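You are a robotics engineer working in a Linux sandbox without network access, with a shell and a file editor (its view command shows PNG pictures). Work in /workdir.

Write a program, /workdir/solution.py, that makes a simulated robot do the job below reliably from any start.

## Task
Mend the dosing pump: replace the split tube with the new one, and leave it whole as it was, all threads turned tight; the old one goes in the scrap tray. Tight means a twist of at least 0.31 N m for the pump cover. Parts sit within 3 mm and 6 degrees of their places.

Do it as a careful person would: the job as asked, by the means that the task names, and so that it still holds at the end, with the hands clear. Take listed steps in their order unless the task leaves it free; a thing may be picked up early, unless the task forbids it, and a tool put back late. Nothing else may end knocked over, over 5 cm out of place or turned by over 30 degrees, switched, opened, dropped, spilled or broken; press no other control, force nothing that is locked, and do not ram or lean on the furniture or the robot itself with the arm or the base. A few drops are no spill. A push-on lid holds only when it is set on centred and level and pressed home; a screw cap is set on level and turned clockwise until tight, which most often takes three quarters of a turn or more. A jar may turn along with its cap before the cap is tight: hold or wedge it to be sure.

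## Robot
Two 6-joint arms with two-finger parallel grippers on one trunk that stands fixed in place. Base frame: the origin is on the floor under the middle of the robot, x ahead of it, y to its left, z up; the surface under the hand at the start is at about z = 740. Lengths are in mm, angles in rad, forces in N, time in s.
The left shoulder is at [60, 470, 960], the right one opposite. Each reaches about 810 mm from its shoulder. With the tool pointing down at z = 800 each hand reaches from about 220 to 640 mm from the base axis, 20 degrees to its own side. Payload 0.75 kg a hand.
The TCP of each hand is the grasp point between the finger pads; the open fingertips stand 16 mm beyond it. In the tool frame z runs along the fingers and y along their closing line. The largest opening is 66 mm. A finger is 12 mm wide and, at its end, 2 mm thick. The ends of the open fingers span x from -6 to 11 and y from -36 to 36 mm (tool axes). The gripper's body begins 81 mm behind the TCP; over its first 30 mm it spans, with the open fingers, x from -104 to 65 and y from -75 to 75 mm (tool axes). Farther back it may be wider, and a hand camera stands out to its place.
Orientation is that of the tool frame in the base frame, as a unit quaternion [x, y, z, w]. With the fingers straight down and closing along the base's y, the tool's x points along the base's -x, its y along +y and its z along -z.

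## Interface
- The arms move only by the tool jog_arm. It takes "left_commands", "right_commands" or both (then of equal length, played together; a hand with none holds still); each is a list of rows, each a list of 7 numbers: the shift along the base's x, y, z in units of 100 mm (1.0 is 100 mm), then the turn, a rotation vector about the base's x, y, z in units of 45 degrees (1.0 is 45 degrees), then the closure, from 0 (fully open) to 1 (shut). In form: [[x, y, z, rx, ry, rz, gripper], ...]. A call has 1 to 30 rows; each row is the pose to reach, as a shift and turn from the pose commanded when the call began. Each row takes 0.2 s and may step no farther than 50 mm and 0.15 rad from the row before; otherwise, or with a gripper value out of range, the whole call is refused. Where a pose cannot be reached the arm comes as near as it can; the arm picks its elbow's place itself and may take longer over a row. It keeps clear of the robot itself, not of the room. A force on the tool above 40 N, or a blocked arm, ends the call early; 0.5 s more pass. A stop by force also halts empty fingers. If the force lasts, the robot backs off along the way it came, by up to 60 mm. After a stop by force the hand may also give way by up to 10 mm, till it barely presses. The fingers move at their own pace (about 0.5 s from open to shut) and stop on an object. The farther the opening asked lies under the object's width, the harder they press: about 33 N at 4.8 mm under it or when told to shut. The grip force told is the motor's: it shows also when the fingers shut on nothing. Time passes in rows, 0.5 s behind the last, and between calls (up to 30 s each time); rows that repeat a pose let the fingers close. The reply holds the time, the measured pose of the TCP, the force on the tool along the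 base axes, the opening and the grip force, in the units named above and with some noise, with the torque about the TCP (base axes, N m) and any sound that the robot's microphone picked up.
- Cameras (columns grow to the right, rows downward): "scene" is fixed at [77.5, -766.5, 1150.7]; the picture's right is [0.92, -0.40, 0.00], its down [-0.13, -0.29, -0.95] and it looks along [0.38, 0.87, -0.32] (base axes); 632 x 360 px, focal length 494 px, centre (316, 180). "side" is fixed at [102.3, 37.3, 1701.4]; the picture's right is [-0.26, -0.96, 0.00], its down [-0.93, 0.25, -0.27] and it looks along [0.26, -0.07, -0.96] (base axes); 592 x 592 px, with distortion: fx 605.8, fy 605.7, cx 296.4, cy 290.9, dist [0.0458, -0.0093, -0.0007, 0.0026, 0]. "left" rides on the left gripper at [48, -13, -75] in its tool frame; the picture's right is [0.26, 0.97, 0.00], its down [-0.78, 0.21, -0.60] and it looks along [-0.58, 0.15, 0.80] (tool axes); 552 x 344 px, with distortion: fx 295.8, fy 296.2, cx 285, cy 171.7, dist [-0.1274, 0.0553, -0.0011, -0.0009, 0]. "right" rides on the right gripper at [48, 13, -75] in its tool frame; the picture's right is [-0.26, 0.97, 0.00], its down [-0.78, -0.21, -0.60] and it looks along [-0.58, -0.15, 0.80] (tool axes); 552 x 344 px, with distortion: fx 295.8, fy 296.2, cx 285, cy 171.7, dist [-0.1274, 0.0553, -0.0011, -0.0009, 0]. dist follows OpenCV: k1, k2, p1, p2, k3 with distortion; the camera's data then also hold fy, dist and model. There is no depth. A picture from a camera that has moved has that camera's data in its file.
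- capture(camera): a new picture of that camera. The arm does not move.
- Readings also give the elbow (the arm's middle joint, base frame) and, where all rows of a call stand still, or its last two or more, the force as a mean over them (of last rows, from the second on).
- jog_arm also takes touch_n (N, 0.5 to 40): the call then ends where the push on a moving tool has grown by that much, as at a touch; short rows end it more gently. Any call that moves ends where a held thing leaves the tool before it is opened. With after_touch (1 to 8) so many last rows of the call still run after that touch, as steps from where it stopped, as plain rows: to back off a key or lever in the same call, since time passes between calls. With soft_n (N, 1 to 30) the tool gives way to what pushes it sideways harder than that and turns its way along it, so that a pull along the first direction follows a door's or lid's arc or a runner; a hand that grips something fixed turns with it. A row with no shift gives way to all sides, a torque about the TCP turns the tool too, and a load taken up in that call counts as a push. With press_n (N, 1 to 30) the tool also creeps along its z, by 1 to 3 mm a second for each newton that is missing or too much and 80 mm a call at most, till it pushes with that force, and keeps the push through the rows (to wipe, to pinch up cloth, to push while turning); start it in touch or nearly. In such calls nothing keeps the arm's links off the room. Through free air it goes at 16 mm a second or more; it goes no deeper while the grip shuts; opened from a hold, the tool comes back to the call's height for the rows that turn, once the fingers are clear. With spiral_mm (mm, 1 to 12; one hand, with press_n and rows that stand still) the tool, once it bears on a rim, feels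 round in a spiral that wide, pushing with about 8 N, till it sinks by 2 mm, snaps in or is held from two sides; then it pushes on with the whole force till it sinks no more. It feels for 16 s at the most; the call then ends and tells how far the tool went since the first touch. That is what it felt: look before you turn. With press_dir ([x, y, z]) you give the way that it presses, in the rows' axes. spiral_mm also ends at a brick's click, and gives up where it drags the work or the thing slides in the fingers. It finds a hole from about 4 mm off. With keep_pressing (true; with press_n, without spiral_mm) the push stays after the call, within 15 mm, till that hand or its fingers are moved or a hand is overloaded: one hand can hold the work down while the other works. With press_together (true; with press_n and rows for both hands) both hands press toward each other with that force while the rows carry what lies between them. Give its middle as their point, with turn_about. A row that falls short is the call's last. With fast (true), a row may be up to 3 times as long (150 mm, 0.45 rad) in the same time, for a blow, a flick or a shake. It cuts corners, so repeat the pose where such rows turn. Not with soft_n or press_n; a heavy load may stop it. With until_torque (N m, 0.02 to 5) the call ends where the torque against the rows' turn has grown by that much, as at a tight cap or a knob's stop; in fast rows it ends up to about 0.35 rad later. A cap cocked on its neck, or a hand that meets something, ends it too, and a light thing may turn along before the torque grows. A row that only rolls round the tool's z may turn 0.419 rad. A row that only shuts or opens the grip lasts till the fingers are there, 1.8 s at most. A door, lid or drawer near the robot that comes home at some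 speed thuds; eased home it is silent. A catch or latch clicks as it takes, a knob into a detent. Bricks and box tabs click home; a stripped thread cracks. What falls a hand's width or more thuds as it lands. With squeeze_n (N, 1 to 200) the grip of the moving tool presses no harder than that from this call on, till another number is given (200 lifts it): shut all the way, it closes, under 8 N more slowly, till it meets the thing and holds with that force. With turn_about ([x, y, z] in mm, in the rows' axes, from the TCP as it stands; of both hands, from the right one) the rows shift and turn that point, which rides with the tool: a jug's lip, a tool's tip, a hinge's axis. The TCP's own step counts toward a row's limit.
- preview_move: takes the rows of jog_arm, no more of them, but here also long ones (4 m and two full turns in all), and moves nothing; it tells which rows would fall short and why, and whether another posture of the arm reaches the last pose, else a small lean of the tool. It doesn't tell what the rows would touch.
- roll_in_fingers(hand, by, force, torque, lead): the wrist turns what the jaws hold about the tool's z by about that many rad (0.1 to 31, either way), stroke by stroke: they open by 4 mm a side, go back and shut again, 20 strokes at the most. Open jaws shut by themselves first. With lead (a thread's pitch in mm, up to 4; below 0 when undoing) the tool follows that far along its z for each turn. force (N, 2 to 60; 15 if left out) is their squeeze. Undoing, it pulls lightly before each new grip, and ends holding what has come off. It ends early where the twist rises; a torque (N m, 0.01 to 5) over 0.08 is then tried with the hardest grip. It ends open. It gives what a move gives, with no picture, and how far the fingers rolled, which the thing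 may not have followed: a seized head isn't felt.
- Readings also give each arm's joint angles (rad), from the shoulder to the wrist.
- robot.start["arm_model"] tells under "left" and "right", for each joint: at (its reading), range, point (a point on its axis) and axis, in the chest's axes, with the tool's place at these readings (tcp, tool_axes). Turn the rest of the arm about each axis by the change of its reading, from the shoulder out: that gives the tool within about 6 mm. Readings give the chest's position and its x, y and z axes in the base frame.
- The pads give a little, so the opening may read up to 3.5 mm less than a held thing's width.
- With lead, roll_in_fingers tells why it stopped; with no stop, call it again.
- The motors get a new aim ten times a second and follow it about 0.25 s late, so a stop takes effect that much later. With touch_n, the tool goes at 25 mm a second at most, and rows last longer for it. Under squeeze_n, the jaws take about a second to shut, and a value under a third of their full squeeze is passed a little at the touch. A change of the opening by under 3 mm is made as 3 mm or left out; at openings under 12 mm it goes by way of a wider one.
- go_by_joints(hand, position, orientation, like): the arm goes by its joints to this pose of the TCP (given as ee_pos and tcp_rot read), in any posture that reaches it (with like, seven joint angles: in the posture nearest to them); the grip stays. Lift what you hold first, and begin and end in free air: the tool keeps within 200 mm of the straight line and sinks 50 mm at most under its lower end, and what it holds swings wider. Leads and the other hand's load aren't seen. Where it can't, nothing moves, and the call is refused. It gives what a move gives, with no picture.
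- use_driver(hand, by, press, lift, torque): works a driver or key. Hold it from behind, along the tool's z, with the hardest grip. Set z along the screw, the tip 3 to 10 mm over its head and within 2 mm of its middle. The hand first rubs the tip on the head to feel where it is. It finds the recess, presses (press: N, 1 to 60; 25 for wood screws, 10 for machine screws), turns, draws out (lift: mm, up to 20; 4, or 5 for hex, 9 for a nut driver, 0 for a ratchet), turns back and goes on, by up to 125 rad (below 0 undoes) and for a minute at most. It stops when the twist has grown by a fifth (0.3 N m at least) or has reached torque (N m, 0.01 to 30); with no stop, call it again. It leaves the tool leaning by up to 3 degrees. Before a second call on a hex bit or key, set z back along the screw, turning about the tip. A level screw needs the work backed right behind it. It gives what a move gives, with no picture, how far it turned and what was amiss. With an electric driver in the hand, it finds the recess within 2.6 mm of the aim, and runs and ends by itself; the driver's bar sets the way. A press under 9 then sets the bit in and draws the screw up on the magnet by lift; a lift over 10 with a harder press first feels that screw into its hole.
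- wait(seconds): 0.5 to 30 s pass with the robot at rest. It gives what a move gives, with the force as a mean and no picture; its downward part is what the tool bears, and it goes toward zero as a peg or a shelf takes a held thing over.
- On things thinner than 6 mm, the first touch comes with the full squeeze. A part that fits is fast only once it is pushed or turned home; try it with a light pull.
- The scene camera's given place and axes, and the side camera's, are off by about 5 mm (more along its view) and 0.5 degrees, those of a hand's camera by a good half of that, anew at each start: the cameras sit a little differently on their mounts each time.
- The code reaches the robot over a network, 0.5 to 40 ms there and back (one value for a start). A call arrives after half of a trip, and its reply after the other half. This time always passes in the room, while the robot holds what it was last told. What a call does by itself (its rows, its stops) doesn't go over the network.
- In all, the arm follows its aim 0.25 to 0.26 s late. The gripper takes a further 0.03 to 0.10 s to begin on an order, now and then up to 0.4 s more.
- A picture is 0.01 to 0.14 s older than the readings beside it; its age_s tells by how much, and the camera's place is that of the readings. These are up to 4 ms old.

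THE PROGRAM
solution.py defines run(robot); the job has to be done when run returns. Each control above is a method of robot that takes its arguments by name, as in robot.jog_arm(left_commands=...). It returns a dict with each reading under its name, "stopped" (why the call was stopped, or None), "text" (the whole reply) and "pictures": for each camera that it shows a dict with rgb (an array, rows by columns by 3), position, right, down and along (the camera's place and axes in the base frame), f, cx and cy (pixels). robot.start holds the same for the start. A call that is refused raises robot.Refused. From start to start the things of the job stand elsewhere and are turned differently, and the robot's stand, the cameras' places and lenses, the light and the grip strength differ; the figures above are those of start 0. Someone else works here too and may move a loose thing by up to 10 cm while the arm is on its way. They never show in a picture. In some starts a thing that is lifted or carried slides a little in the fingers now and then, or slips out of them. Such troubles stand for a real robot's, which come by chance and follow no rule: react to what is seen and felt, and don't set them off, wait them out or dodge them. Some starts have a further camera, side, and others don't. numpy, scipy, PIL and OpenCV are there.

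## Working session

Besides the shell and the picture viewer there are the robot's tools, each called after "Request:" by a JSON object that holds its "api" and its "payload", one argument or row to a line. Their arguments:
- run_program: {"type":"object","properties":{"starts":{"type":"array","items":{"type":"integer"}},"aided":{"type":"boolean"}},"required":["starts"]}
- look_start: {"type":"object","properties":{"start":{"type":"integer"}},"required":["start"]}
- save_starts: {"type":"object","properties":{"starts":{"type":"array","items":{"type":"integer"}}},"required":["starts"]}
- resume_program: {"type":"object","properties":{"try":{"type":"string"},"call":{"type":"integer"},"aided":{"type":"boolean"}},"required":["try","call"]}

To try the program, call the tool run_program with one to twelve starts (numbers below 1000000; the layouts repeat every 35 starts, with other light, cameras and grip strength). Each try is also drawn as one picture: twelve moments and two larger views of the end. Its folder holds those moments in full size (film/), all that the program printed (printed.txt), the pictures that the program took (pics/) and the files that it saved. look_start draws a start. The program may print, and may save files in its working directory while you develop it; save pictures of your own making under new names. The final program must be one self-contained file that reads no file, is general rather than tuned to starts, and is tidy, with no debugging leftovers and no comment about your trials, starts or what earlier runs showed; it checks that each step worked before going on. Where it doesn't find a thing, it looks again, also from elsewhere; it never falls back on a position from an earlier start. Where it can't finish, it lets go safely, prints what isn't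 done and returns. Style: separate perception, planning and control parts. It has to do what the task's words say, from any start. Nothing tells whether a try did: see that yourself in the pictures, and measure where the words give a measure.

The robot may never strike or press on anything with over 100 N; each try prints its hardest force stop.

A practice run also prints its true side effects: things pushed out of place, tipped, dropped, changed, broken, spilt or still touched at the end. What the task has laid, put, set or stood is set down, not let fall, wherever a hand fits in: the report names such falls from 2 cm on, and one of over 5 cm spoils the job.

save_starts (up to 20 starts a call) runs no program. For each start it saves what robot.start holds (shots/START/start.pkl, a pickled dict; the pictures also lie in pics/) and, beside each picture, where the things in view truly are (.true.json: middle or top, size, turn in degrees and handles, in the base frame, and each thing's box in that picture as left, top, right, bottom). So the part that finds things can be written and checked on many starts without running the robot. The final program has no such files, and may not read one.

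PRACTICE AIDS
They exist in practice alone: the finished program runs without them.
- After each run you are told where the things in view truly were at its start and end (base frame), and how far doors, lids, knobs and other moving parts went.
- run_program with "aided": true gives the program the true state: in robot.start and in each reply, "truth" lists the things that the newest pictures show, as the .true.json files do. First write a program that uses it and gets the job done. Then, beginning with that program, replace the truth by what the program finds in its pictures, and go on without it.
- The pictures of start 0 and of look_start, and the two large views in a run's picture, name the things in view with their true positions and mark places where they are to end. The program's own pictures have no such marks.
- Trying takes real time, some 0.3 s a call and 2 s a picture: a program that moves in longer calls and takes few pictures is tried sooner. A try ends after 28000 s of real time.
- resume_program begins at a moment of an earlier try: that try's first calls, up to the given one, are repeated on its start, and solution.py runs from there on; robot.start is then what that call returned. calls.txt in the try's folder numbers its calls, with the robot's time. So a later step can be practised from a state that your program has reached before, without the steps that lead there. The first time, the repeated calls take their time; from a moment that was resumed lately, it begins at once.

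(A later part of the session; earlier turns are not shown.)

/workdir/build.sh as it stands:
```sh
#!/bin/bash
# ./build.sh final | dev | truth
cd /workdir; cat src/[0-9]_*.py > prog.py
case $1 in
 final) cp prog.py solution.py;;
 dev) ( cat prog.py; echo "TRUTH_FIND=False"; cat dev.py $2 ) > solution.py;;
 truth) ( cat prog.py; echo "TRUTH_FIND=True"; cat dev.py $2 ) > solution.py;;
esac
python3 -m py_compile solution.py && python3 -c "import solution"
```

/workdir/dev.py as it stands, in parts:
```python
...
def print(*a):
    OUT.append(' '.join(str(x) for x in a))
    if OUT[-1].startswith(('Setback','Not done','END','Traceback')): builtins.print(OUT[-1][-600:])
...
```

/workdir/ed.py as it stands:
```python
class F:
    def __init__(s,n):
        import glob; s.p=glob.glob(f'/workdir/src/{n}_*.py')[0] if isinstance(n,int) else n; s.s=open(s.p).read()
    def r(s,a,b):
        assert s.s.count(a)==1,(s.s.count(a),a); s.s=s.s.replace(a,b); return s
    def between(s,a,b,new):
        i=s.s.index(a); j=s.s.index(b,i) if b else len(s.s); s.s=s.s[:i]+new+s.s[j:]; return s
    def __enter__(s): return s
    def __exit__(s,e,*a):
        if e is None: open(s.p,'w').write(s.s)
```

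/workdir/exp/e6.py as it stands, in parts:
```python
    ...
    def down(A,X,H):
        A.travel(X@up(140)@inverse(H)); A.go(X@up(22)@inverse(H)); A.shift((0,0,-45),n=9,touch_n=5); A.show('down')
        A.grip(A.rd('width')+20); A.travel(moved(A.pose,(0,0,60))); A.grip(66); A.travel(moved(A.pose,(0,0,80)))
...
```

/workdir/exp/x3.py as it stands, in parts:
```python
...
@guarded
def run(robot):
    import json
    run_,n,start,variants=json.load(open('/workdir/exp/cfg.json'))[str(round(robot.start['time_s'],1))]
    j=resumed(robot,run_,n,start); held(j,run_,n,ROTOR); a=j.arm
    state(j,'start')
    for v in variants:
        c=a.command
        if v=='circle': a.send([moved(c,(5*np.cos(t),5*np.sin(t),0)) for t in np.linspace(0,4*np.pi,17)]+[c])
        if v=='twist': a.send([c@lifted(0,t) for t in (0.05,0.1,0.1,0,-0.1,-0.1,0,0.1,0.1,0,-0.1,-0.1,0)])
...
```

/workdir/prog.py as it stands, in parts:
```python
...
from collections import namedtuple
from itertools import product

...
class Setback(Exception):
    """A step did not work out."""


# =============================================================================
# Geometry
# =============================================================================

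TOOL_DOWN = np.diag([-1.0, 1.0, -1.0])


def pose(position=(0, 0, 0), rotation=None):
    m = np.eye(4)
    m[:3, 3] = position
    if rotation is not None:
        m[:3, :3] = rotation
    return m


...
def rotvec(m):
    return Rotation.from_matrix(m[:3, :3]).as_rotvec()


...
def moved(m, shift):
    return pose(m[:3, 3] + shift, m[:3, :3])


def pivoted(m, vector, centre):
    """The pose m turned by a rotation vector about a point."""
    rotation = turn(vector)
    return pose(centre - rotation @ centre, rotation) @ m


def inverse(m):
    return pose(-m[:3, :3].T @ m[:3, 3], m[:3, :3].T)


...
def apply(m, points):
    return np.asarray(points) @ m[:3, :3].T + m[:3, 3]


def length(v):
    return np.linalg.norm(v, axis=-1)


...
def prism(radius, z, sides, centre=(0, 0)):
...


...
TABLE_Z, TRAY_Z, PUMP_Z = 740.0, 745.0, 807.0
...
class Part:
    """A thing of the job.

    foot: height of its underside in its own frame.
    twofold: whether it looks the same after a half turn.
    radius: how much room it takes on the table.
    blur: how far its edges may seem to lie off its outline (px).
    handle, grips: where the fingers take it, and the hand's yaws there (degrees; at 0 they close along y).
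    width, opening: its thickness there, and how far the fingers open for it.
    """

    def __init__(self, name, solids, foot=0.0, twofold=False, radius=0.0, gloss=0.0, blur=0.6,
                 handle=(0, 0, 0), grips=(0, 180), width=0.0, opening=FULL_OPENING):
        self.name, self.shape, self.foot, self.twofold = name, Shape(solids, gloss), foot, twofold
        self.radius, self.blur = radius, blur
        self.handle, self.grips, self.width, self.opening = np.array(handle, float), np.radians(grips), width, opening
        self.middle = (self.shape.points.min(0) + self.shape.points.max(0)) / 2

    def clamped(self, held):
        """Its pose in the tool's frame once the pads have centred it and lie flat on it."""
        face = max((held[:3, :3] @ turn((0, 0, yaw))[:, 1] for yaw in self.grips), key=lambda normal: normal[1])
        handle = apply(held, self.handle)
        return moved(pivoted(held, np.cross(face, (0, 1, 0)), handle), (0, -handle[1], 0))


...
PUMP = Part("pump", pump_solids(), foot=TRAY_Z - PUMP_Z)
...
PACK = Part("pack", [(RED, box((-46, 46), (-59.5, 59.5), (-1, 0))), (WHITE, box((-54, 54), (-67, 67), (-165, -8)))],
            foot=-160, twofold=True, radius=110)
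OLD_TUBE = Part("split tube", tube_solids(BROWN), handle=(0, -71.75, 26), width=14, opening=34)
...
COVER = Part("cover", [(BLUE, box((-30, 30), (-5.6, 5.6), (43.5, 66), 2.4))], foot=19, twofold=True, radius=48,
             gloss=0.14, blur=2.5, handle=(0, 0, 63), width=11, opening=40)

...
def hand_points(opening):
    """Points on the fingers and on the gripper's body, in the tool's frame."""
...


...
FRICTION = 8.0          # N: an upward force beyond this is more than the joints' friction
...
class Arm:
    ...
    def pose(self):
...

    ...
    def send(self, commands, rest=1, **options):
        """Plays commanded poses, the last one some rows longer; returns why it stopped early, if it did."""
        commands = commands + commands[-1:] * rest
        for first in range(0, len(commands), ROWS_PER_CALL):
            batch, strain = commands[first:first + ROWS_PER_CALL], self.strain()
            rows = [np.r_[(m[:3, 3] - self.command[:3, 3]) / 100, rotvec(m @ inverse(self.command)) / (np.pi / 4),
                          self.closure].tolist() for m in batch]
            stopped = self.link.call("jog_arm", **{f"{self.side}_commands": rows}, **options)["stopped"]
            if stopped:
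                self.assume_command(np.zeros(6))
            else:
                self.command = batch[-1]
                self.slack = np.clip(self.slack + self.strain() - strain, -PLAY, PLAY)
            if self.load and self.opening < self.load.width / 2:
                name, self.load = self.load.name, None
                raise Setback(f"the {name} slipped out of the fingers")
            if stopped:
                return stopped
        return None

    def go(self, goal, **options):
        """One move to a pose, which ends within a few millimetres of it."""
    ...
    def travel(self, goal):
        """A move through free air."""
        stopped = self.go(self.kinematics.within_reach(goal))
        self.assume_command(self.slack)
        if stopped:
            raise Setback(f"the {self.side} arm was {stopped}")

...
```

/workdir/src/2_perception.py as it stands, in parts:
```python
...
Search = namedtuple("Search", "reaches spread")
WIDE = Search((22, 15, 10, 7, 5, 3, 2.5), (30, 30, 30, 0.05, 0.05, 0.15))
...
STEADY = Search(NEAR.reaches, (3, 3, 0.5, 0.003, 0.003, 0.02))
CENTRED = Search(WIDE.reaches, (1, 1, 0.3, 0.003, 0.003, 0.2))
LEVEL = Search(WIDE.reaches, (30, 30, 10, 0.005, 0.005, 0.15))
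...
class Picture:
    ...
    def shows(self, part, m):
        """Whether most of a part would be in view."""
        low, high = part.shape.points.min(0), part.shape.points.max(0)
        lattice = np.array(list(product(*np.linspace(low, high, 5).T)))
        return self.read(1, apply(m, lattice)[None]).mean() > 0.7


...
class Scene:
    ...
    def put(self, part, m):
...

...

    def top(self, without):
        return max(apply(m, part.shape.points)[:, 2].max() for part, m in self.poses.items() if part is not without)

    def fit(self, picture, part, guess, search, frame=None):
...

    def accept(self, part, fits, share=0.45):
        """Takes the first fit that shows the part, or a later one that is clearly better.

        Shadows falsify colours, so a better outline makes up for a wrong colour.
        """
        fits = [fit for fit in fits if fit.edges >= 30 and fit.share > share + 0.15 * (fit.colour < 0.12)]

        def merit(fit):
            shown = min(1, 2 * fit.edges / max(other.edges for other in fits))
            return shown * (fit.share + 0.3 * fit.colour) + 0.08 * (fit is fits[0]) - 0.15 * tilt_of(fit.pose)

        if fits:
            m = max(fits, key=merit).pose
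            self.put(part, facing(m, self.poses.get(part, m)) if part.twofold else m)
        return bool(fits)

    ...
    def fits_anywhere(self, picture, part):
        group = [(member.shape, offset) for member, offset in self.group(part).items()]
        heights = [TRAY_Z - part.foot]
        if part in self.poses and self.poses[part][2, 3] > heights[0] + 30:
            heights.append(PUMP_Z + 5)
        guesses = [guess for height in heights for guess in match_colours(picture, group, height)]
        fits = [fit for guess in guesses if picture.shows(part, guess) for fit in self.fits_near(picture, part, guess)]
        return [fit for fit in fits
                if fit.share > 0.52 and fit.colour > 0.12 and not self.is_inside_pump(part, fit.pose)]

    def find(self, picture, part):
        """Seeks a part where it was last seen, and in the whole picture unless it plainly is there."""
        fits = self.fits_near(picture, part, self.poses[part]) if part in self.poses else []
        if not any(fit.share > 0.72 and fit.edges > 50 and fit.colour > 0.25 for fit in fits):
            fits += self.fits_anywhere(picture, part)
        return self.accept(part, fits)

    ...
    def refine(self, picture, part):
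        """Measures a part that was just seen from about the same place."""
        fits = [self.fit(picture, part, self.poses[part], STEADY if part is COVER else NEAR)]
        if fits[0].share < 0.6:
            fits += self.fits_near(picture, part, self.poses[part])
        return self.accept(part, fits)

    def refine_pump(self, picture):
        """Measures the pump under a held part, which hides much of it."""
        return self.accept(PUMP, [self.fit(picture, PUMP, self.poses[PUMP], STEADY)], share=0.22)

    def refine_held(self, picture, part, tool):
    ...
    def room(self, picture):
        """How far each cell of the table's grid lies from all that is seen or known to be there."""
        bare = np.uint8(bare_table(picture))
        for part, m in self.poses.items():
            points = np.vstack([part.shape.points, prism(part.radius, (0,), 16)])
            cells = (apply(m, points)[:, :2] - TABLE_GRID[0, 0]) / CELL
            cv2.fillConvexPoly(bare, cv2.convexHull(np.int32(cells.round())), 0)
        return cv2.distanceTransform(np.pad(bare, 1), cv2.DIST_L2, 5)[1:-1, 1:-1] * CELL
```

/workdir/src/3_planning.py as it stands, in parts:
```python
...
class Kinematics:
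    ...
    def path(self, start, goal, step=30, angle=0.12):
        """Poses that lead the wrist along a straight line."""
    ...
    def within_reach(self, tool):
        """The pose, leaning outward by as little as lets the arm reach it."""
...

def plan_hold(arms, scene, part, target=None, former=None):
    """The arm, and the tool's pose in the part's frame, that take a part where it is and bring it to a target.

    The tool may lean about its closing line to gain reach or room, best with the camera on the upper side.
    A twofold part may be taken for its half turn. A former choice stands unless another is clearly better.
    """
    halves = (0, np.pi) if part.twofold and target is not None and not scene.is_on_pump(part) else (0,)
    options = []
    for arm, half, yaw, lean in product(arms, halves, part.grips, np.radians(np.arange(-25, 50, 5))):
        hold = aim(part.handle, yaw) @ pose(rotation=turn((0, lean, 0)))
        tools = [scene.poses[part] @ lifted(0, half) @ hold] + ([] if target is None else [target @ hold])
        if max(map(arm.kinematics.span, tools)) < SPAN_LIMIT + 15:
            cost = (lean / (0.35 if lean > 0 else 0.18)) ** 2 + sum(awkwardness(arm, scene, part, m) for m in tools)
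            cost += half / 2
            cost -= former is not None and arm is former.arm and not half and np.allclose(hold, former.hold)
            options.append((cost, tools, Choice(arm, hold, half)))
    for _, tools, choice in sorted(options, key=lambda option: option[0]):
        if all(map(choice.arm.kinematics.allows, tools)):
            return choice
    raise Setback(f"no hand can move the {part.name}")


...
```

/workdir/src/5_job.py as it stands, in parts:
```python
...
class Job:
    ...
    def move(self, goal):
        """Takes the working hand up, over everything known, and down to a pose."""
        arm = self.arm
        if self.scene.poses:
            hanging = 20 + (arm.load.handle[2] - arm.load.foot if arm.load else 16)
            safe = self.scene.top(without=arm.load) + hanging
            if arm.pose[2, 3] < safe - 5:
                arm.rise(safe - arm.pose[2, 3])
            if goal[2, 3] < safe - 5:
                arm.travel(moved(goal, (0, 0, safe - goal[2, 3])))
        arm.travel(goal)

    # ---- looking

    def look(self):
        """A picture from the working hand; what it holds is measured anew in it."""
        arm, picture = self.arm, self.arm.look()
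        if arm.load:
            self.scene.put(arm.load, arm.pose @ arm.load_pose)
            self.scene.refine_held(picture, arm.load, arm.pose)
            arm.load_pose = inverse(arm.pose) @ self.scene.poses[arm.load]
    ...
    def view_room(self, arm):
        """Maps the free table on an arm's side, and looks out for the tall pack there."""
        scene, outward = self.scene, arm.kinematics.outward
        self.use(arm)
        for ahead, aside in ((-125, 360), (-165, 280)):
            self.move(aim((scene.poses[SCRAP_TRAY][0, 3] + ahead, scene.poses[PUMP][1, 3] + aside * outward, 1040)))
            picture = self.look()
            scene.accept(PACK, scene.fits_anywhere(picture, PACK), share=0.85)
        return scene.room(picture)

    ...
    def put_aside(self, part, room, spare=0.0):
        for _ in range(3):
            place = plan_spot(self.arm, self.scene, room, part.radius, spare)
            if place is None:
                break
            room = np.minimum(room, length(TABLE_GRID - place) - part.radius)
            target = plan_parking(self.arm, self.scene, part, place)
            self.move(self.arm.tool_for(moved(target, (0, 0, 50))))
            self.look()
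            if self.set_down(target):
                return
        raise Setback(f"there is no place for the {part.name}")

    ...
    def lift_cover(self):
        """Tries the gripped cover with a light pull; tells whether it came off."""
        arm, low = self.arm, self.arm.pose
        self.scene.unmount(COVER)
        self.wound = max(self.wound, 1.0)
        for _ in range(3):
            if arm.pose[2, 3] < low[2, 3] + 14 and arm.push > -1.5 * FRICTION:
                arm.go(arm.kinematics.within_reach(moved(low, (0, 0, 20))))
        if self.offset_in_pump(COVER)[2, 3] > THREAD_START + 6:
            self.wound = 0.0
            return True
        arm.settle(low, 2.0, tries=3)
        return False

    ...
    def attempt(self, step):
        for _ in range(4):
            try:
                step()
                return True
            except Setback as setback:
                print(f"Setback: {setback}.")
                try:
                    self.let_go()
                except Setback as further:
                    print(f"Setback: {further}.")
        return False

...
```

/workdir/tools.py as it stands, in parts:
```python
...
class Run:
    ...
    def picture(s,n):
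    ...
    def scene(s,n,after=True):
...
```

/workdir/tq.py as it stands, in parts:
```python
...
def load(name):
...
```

```bash
cd /workdir && cat > exp/p2.py <<'E'
from ed import F
with F(0) as f:
    f.r("from itertools import product","from itertools import groupby, product")
    f.r('''    """A step did not work out."""
''','''    """A step did not work out."""


class Slip(Setback):
    """A part left the fingers at about a pose."""

    def __init__(self, part, last_pose):
        super().__init__(f"the {part.name} slipped out of the fingers")
        self.part, self.last_pose = part, last_pose
''')
    f.r('''def pivoted(m''','''def at_height(m, height):
    return moved(m, (0, 0, height - m[2, 3]))


def pivoted(m''')
with F(1) as f:
    f.r('''    blur: how far its edges may seem to lie off its outline (px).
''','''    blur: how far its edges may seem to lie off its outline (px).
    proof: the share of its outline that has to be found in a picture.
''')
    f.r("gloss=0.0, blur=0.6,\n","gloss=0.0, blur=0.6, proof=0.45,\n")
    f.r("self.radius, self.blur = radius, blur","self.radius, self.blur, self.proof = radius, blur, proof")
    f.r('''        self.middle = (self.shape.points.min(0) + self.shape.points.max(0)) / 2
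''','''        low, high = self.shape.points.min(0), self.shape.points.max(0)
        self.middle, self.size = (low + high) / 2, high - low
        self.bulk = np.vstack([self.shape.points, prism(radius, (foot,), 16)])
''')
    f.r("foot=-160, twofold=True, radius=110)","foot=-160, twofold=True, radius=110, proof=0.78)")
    f.r("gloss=0.14, blur=2.5, handle","gloss=0.14, blur=2.5, proof=0.65, handle")
with F(2) as f:
    f.r("CENTRED = Search","NUDGED = Search(WIDE.reaches, (10, 10, 0.5, 0.003, 0.003, 0.08))\nCENTRED = Search")
    f.r('''        low, high = part.shape.points.min(0), part.shape.points.max(0)
        lattice = np.array(list(product(*np.linspace(low, high, 5).T)))
''','''        lattice = part.middle + part.size * np.array(list(product(np.linspace(-0.5, 0.5, 5), repeat=3)))
''')
    f.r("def accept(self, part, fits, share=0.45):","def accept(self, part, fits, share=None):")
    f.r('''        fits = [fit for fit in fits if fit.edges >= 30 and fit.share > share + 0.15 * (fit.colour < 0.12)]
''','''        share = share or part.proof
        fits = [fit for fit in fits if fit.edges >= 30 and fit.share > share + 0.15 * (fit.colour < 0.12)]
''')
    f.r("if fit.share > 0.52 and fit.colour","if fit.share > part.proof + 0.07 and fit.colour")
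    f.r("any(fit.share > 0.72 and","any(fit.share > part.proof + 0.27 and")
    f.r('''        if fits[0].share < 0.6:
''','''        if fits[0].share < part.proof + 0.15:
''')
    f.r('''        return self.accept(PUMP, [self.fit(picture, PUMP, self.poses[PUMP], STEADY)], share=0.22)
''','''        fits = [self.fit(picture, PUMP, self.poses[PUMP], STEADY)]
        if fits[0].share < PUMP.proof:
            fits.append(self.fit(picture, PUMP, self.poses[PUMP], NUDGED))
        return self.accept(PUMP, fits, share=0.24)
''')
    f.r('''            points = np.vstack([part.shape.points, prism(part.radius, (0,), 16)])
            cells = (apply(m, points)[:, :2]''','''            cells = (apply(m, part.bulk)[:, :2]''')
    f.r('''    def top(self, without):
        return max(apply(m, part.shape.points)[:, 2].max() for part, m in self.poses.items() if part is not without)
''','''    def top_of(self, part):
        return apply(self.poses[part], part.shape.points)[:, 2].max()
''')
with F(3) as f:
    f.r('''def plan_hold(''','''def headroom(scene, load, points):
    """How far points could sink and still pass safely over the table and the parts under them."""
    room = points[:, 2].min() - (TABLE_Z + 40)
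    for part, m in scene.poses.items():
        over = (np.abs(apply(inverse(m), points) - part.middle) < part.size / 2 + 25)[:, :2].all(1)
        if part is not load and over.any():
            room = min(room, points[over, 2].min() - (scene.top_of(part) + 18))
    return room


def plan_transit(arm, scene, goal):
    """The corners of an empty hand's way to a goal: up, over everything known, and down."""
    safe = max(map(scene.top_of, scene.poses), default=TABLE_Z) + 36
    return [at_height(m, safe) for m in (arm.pose, goal) if m[2, 3] < safe - 5] + [goal]


def plan_carry(arm, scene, goal):
    """The corners of a held part's way to a goal. It keeps low, so that the part cannot fall far."""
    points = np.vstack([hand_points(arm.load.width), apply(arm.load_pose, arm.load.bulk)])
    steps = [arm.pose] + arm.kinematics.path(arm.pose, goal)
    lowest = [step[2, 3] - headroom(scene, arm.load, apply(step, points)) for step in steps]
    legs = np.maximum(lowest[:-1], lowest[1:]).clip(min(arm.pose[2, 3], goal[2, 3]))
    legs = np.minimum(np.maximum.accumulate(legs), np.maximum.accumulate(legs[::-1])[::-1])
    corners = [arm.pose]
    for _, stretch in groupby(range(len(legs)), key=lambda leg: (legs.max() - legs[leg]) // 25):
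        stretch = list(stretch)
        corners += [at_height(steps[end], legs[stretch].max()) for end in (stretch[0], stretch[-1] + 1)]
    return [corner for before, corner in zip(corners, corners[1:-1] + [goal])
            if not np.allclose(before, corner, atol=0.1)] + [goal]


def plan_hold(''')
    f.r('''    return [corner for before, corner in zip(corners, corners[1:-1] + [goal])
            if not np.allclose(before, corner, atol=0.1)] + [goal]
''','''    return corners[1:] + [goal]
''')
    f.r('''    corners = [arm.pose]
    for _, stretch''','''    corners = []
    for _, stretch''')
    f.r("return corners[1:] + [goal]","return corners + [goal]")
with F(4) as f:
    f.r('''                name, self.load = self.load.name, None
                raise Setback(f"the {name} slipped out of the fingers")
''','''                lost, self.load = self.load, None
                raise Slip(lost, self.pose @ self.load_pose)
''')
    f.r('''        """A move through free air."""
''','''        """A move through free air."""
        if length(goal[:3, 3] - self.pose[:3, 3]) + 80 * length(rotvec(goal @ inverse(self.pose))) < 5:
            return
''')
with F(5) as f:
    f.between('''        """Takes the working hand up, over''','''    # ---- looking''','''        for corner in (plan_carry if self.arm.load else plan_transit)(self.arm, self.scene, goal):
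            self.arm.travel(corner)

''')
    f.r("scene.accept(PACK, scene.fits_anywhere(picture, PACK), share=0.85)","scene.accept(PACK, scene.fits_anywhere(picture, PACK))")
    f.r('''        self.wound = max(self.wound, 1.0)
        for _ in range(3):
            if arm.pose[2, 3] < low[2, 3] + 14 and arm.push > -1.5 * FRICTION:
                arm.go(arm.kinematics.within_reach(moved(low, (0, 0, 20))))
''','''        for _ in range(3):
            if arm.pose[2, 3] < low[2, 3] + 14 and arm.push > -1.5 * FRICTION:
                arm.go(arm.kinematics.within_reach(moved(low, (0, 0, 20))))
        self.wound = max(self.wound, 1.0)
''')
    f.r('''                print(f"Setback: {setback}.")
                try:
''','''                print(f"Setback: {setback}.")
                if isinstance(setback, Slip):
                    self.scene.put(setback.part, setback.last_pose)
                try:
''')
with F('dev.py') as f:
    f.r("def run(robot):",'''_carry=plan_carry
def plan_carry(arm,scene,goal):
    r=_carry(arm,scene,goal); print('   carry',*[m[:3,3].round().astype(int) for m in [arm.pose]+r]); return r
def run(robot):''')
E
PYTHONPATH=. python3 exp/p2.py && ./build.sh dev && sed -n '/^def headroom/,/^def plan_hold/p' src/3_planning.py; cat exp/res.py exp/x3.py
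```

```text
def headroom(scene, load, points):
    """How far points could sink and still pass safely over the table and the parts under them."""
    room = points[:, 2].min() - (TABLE_Z + 40)
    for part, m in scene.poses.items():
        over = (np.abs(apply(inverse(m), points) - part.middle) < part.size / 2 + 25)[:, :2].all(1)
        if part is not load and over.any():
            room = min(room, points[over, 2].min() - (scene.top_of(part) + 18))
    return room


def plan_transit(arm, scene, goal):
    """The corners of an empty hand's way to a goal: up, over everything known, and down."""
    safe = max(map(scene.top_of, scene.poses), default=TABLE_Z) + 36
    return [at_height(m, safe) for m in (arm.pose, goal) if m[2, 3] < safe - 5] + [goal]


def plan_carry(arm, scene, goal):
    """The corners of a held part's way to a goal. It keeps low, so that the part cannot fall far."""
    points = np.vstack([hand_points(arm.load.width), apply(arm.load_pose, arm.load.bulk)])
    steps = [arm.pose] + arm.kinematics.path(arm.pose, goal)
    lowest = [step[2, 3] - headroom(scene, arm.load, apply(step, points)) for step in steps]
    legs = np.maximum(lowest[:-1], lowest[1:]).clip(min(arm.pose[2, 3], goal[2, 3]))
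    legs = np.minimum(np.maximum.accumulate(legs), np.maximum.accumulate(legs[::-1])[::-1])
    corners = []
    for _, stretch in groupby(range(len(legs)), key=lambda leg: (legs.max() - legs[leg]) // 25):
        stretch = list(stretch)
        corners += [at_height(steps[end], legs[stretch].max()) for end in (stretch[0], stretch[-1] + 1)]
    return corners + [goal]


def plan_hold(arms, scene, part, target=None, former=None):
def resumed(robot,run,n,start,load=None):
    class Fake: pass
    f=Fake(); f.start=pickle.load(open(f'/workdir/shots/{start}/start.pkl','rb'))
    j=JOB[0]=Job(f); link=j.arms[0].link; link.robot=robot; link.readings.update(robot.start); N[0]=n
    log=pickle.load(open(f'/workdir/runs/{run}/log.pkl','rb'))['log']; e=min((x for x in log if x['n']>n),key=lambda x:x['n'])
    P={p.name:p for p in NAMES}
    j.scene.poses={P[k]:v for k,v in e['poses'].items()}; j.scene.mounted=[P[k] for k in e['mounted']]
    for a in j.arms:
        x=[x for x in log if x['side']==a.side and x['n']<=n]
        if x: a.reading_errors=x[-1]['errors']
        a.assume_command(np.zeros(6)); a.closure=1-a.opening/66
        if a.side==e['side']: j.arm=a
    return j
def guarded(f):
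    def run(robot):
        try: f(robot)
        except Exception: print(traceback.format_exc())
        finally:
            pickle.dump(dict(log=LOG,moves=MOVES,fits=FITS),open('log.pkl','wb')); open('dev.txt','w').write('\n'.join(OUT)+'\n')
    return run
exec(open('/workdir/exp/res.py').read())
def held(j,run,n,part):
    d=pickle.load(open(f'/workdir/runs/{run}/log.pkl','rb')); a=j.arm
    m=[m for m in d['moves'] if m[9]==n][-1]
    a.command=a.kinematics.forward(m[4]); a.closure=1.0; a.load=part
    f=[f for f in d['fits'] if f[0]>n and f[1]==part.name][0]
    a.load_pose=inverse(a.pose)@f[2]
def state(j,tag):
    o=j.offset_in_pump(ROTOR); builtins.print(tag,say(o),trel(ROTOR),'tube',trel(NEW_TUBE),'F',np.round(j.arm.reading('ft_force')),'M',j.arm.reading('moment'),'z %.1f'%j.arm.pose[2,3])
@guarded
def run(robot):
    import json
    run_,n,start,variants=json.load(open('/workdir/exp/cfg.json'))[str(round(robot.start['time_s'],1))]
    j=resumed(robot,run_,n,start); held(j,run_,n,ROTOR); a=j.arm
    state(j,'start')
    for v in variants:
        c=a.command
        if v=='circle': a.send([moved(c,(5*np.cos(t),5*np.sin(t),0)) for t in np.linspace(0,4*np.pi,17)]+[c])
        if v=='twist': a.send([c@lifted(0,t) for t in (0.05,0.1,0.1,0,-0.1,-0.1,0,0.1,0.1,0,-0.1,-0.1,0)])
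        if v=='rock': a.send([pivoted(c,0.05*np.array([np.cos(t),np.sin(t),0]),j.scene.poses[ROTOR][:3,3]) for t in np.linspace(0,4*np.pi,17)]+[c])
        if v=='both': a.send([pivoted(c@lifted(0,0.07*np.sin(1.5*t)),0.05*np.array([np.cos(t),np.sin(t),0]),j.scene.poses[ROTOR][:3,3]) for t in np.linspace(0,4*np.pi,19)]+[c])
        if v=='big': a.send([pivoted(c@lifted(0,0.1*np.sin(1.5*t)),0.1*np.array([np.cos(t),np.sin(t),0])*min(1,t/1.5,(4*np.pi-t)/1.5),j.scene.poses[ROTOR][:3,3]) for t in np.linspace(0,4*np.pi,25)])
        if v=='press': a.press(28)
        if v=='side':
            x=j.scene.poses[PUMP][:3,0]
            a.send([moved(c,8*np.sin(t)*x) for t in np.linspace(0,4*np.pi,17)])
        if v=='in':
            for o in plan_way_in(ROTOR,None)[1:]: a.go(j.tool_at(o))
        if v=='w': a.wiggle(j.scene.poses[PUMP][:3,3])
        if v=='p18': a.press(18)
        if v=='out':
            hold=inverse(a.load_pose); a.relax(); j.release(); a.open(); a.travel(j.scene.poses[ROTOR]@hold@LOOKOUT)
        if v=='relax': a.relax()
        if v=='release':
            a.relax(); a.open(38)
        if v=='regrip':
            a.close_on(ROTOR,j.scene.poses[ROTOR]); a.press(25)
        if v=='poke':
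            a.rise(30); a.closure=1.0; a.send([a.command],rest=4)
            g=j.scene.poses[ROTOR]@aim((4,0,36+16+6),yaw_of(inverse(j.scene.poses[ROTOR])@a.pose@pose(rotation=TOOL_DOWN)))
            g=a.kinematics.within_reach(g)
            a.settle(g,1.0); a.go(moved(g,(0,0,-8))); a.press(25); builtins.print('poke F',a.reading('ft_force')); a.relax(); a.rise(40); a.open()
        if v!='p18': state(j,v)
```

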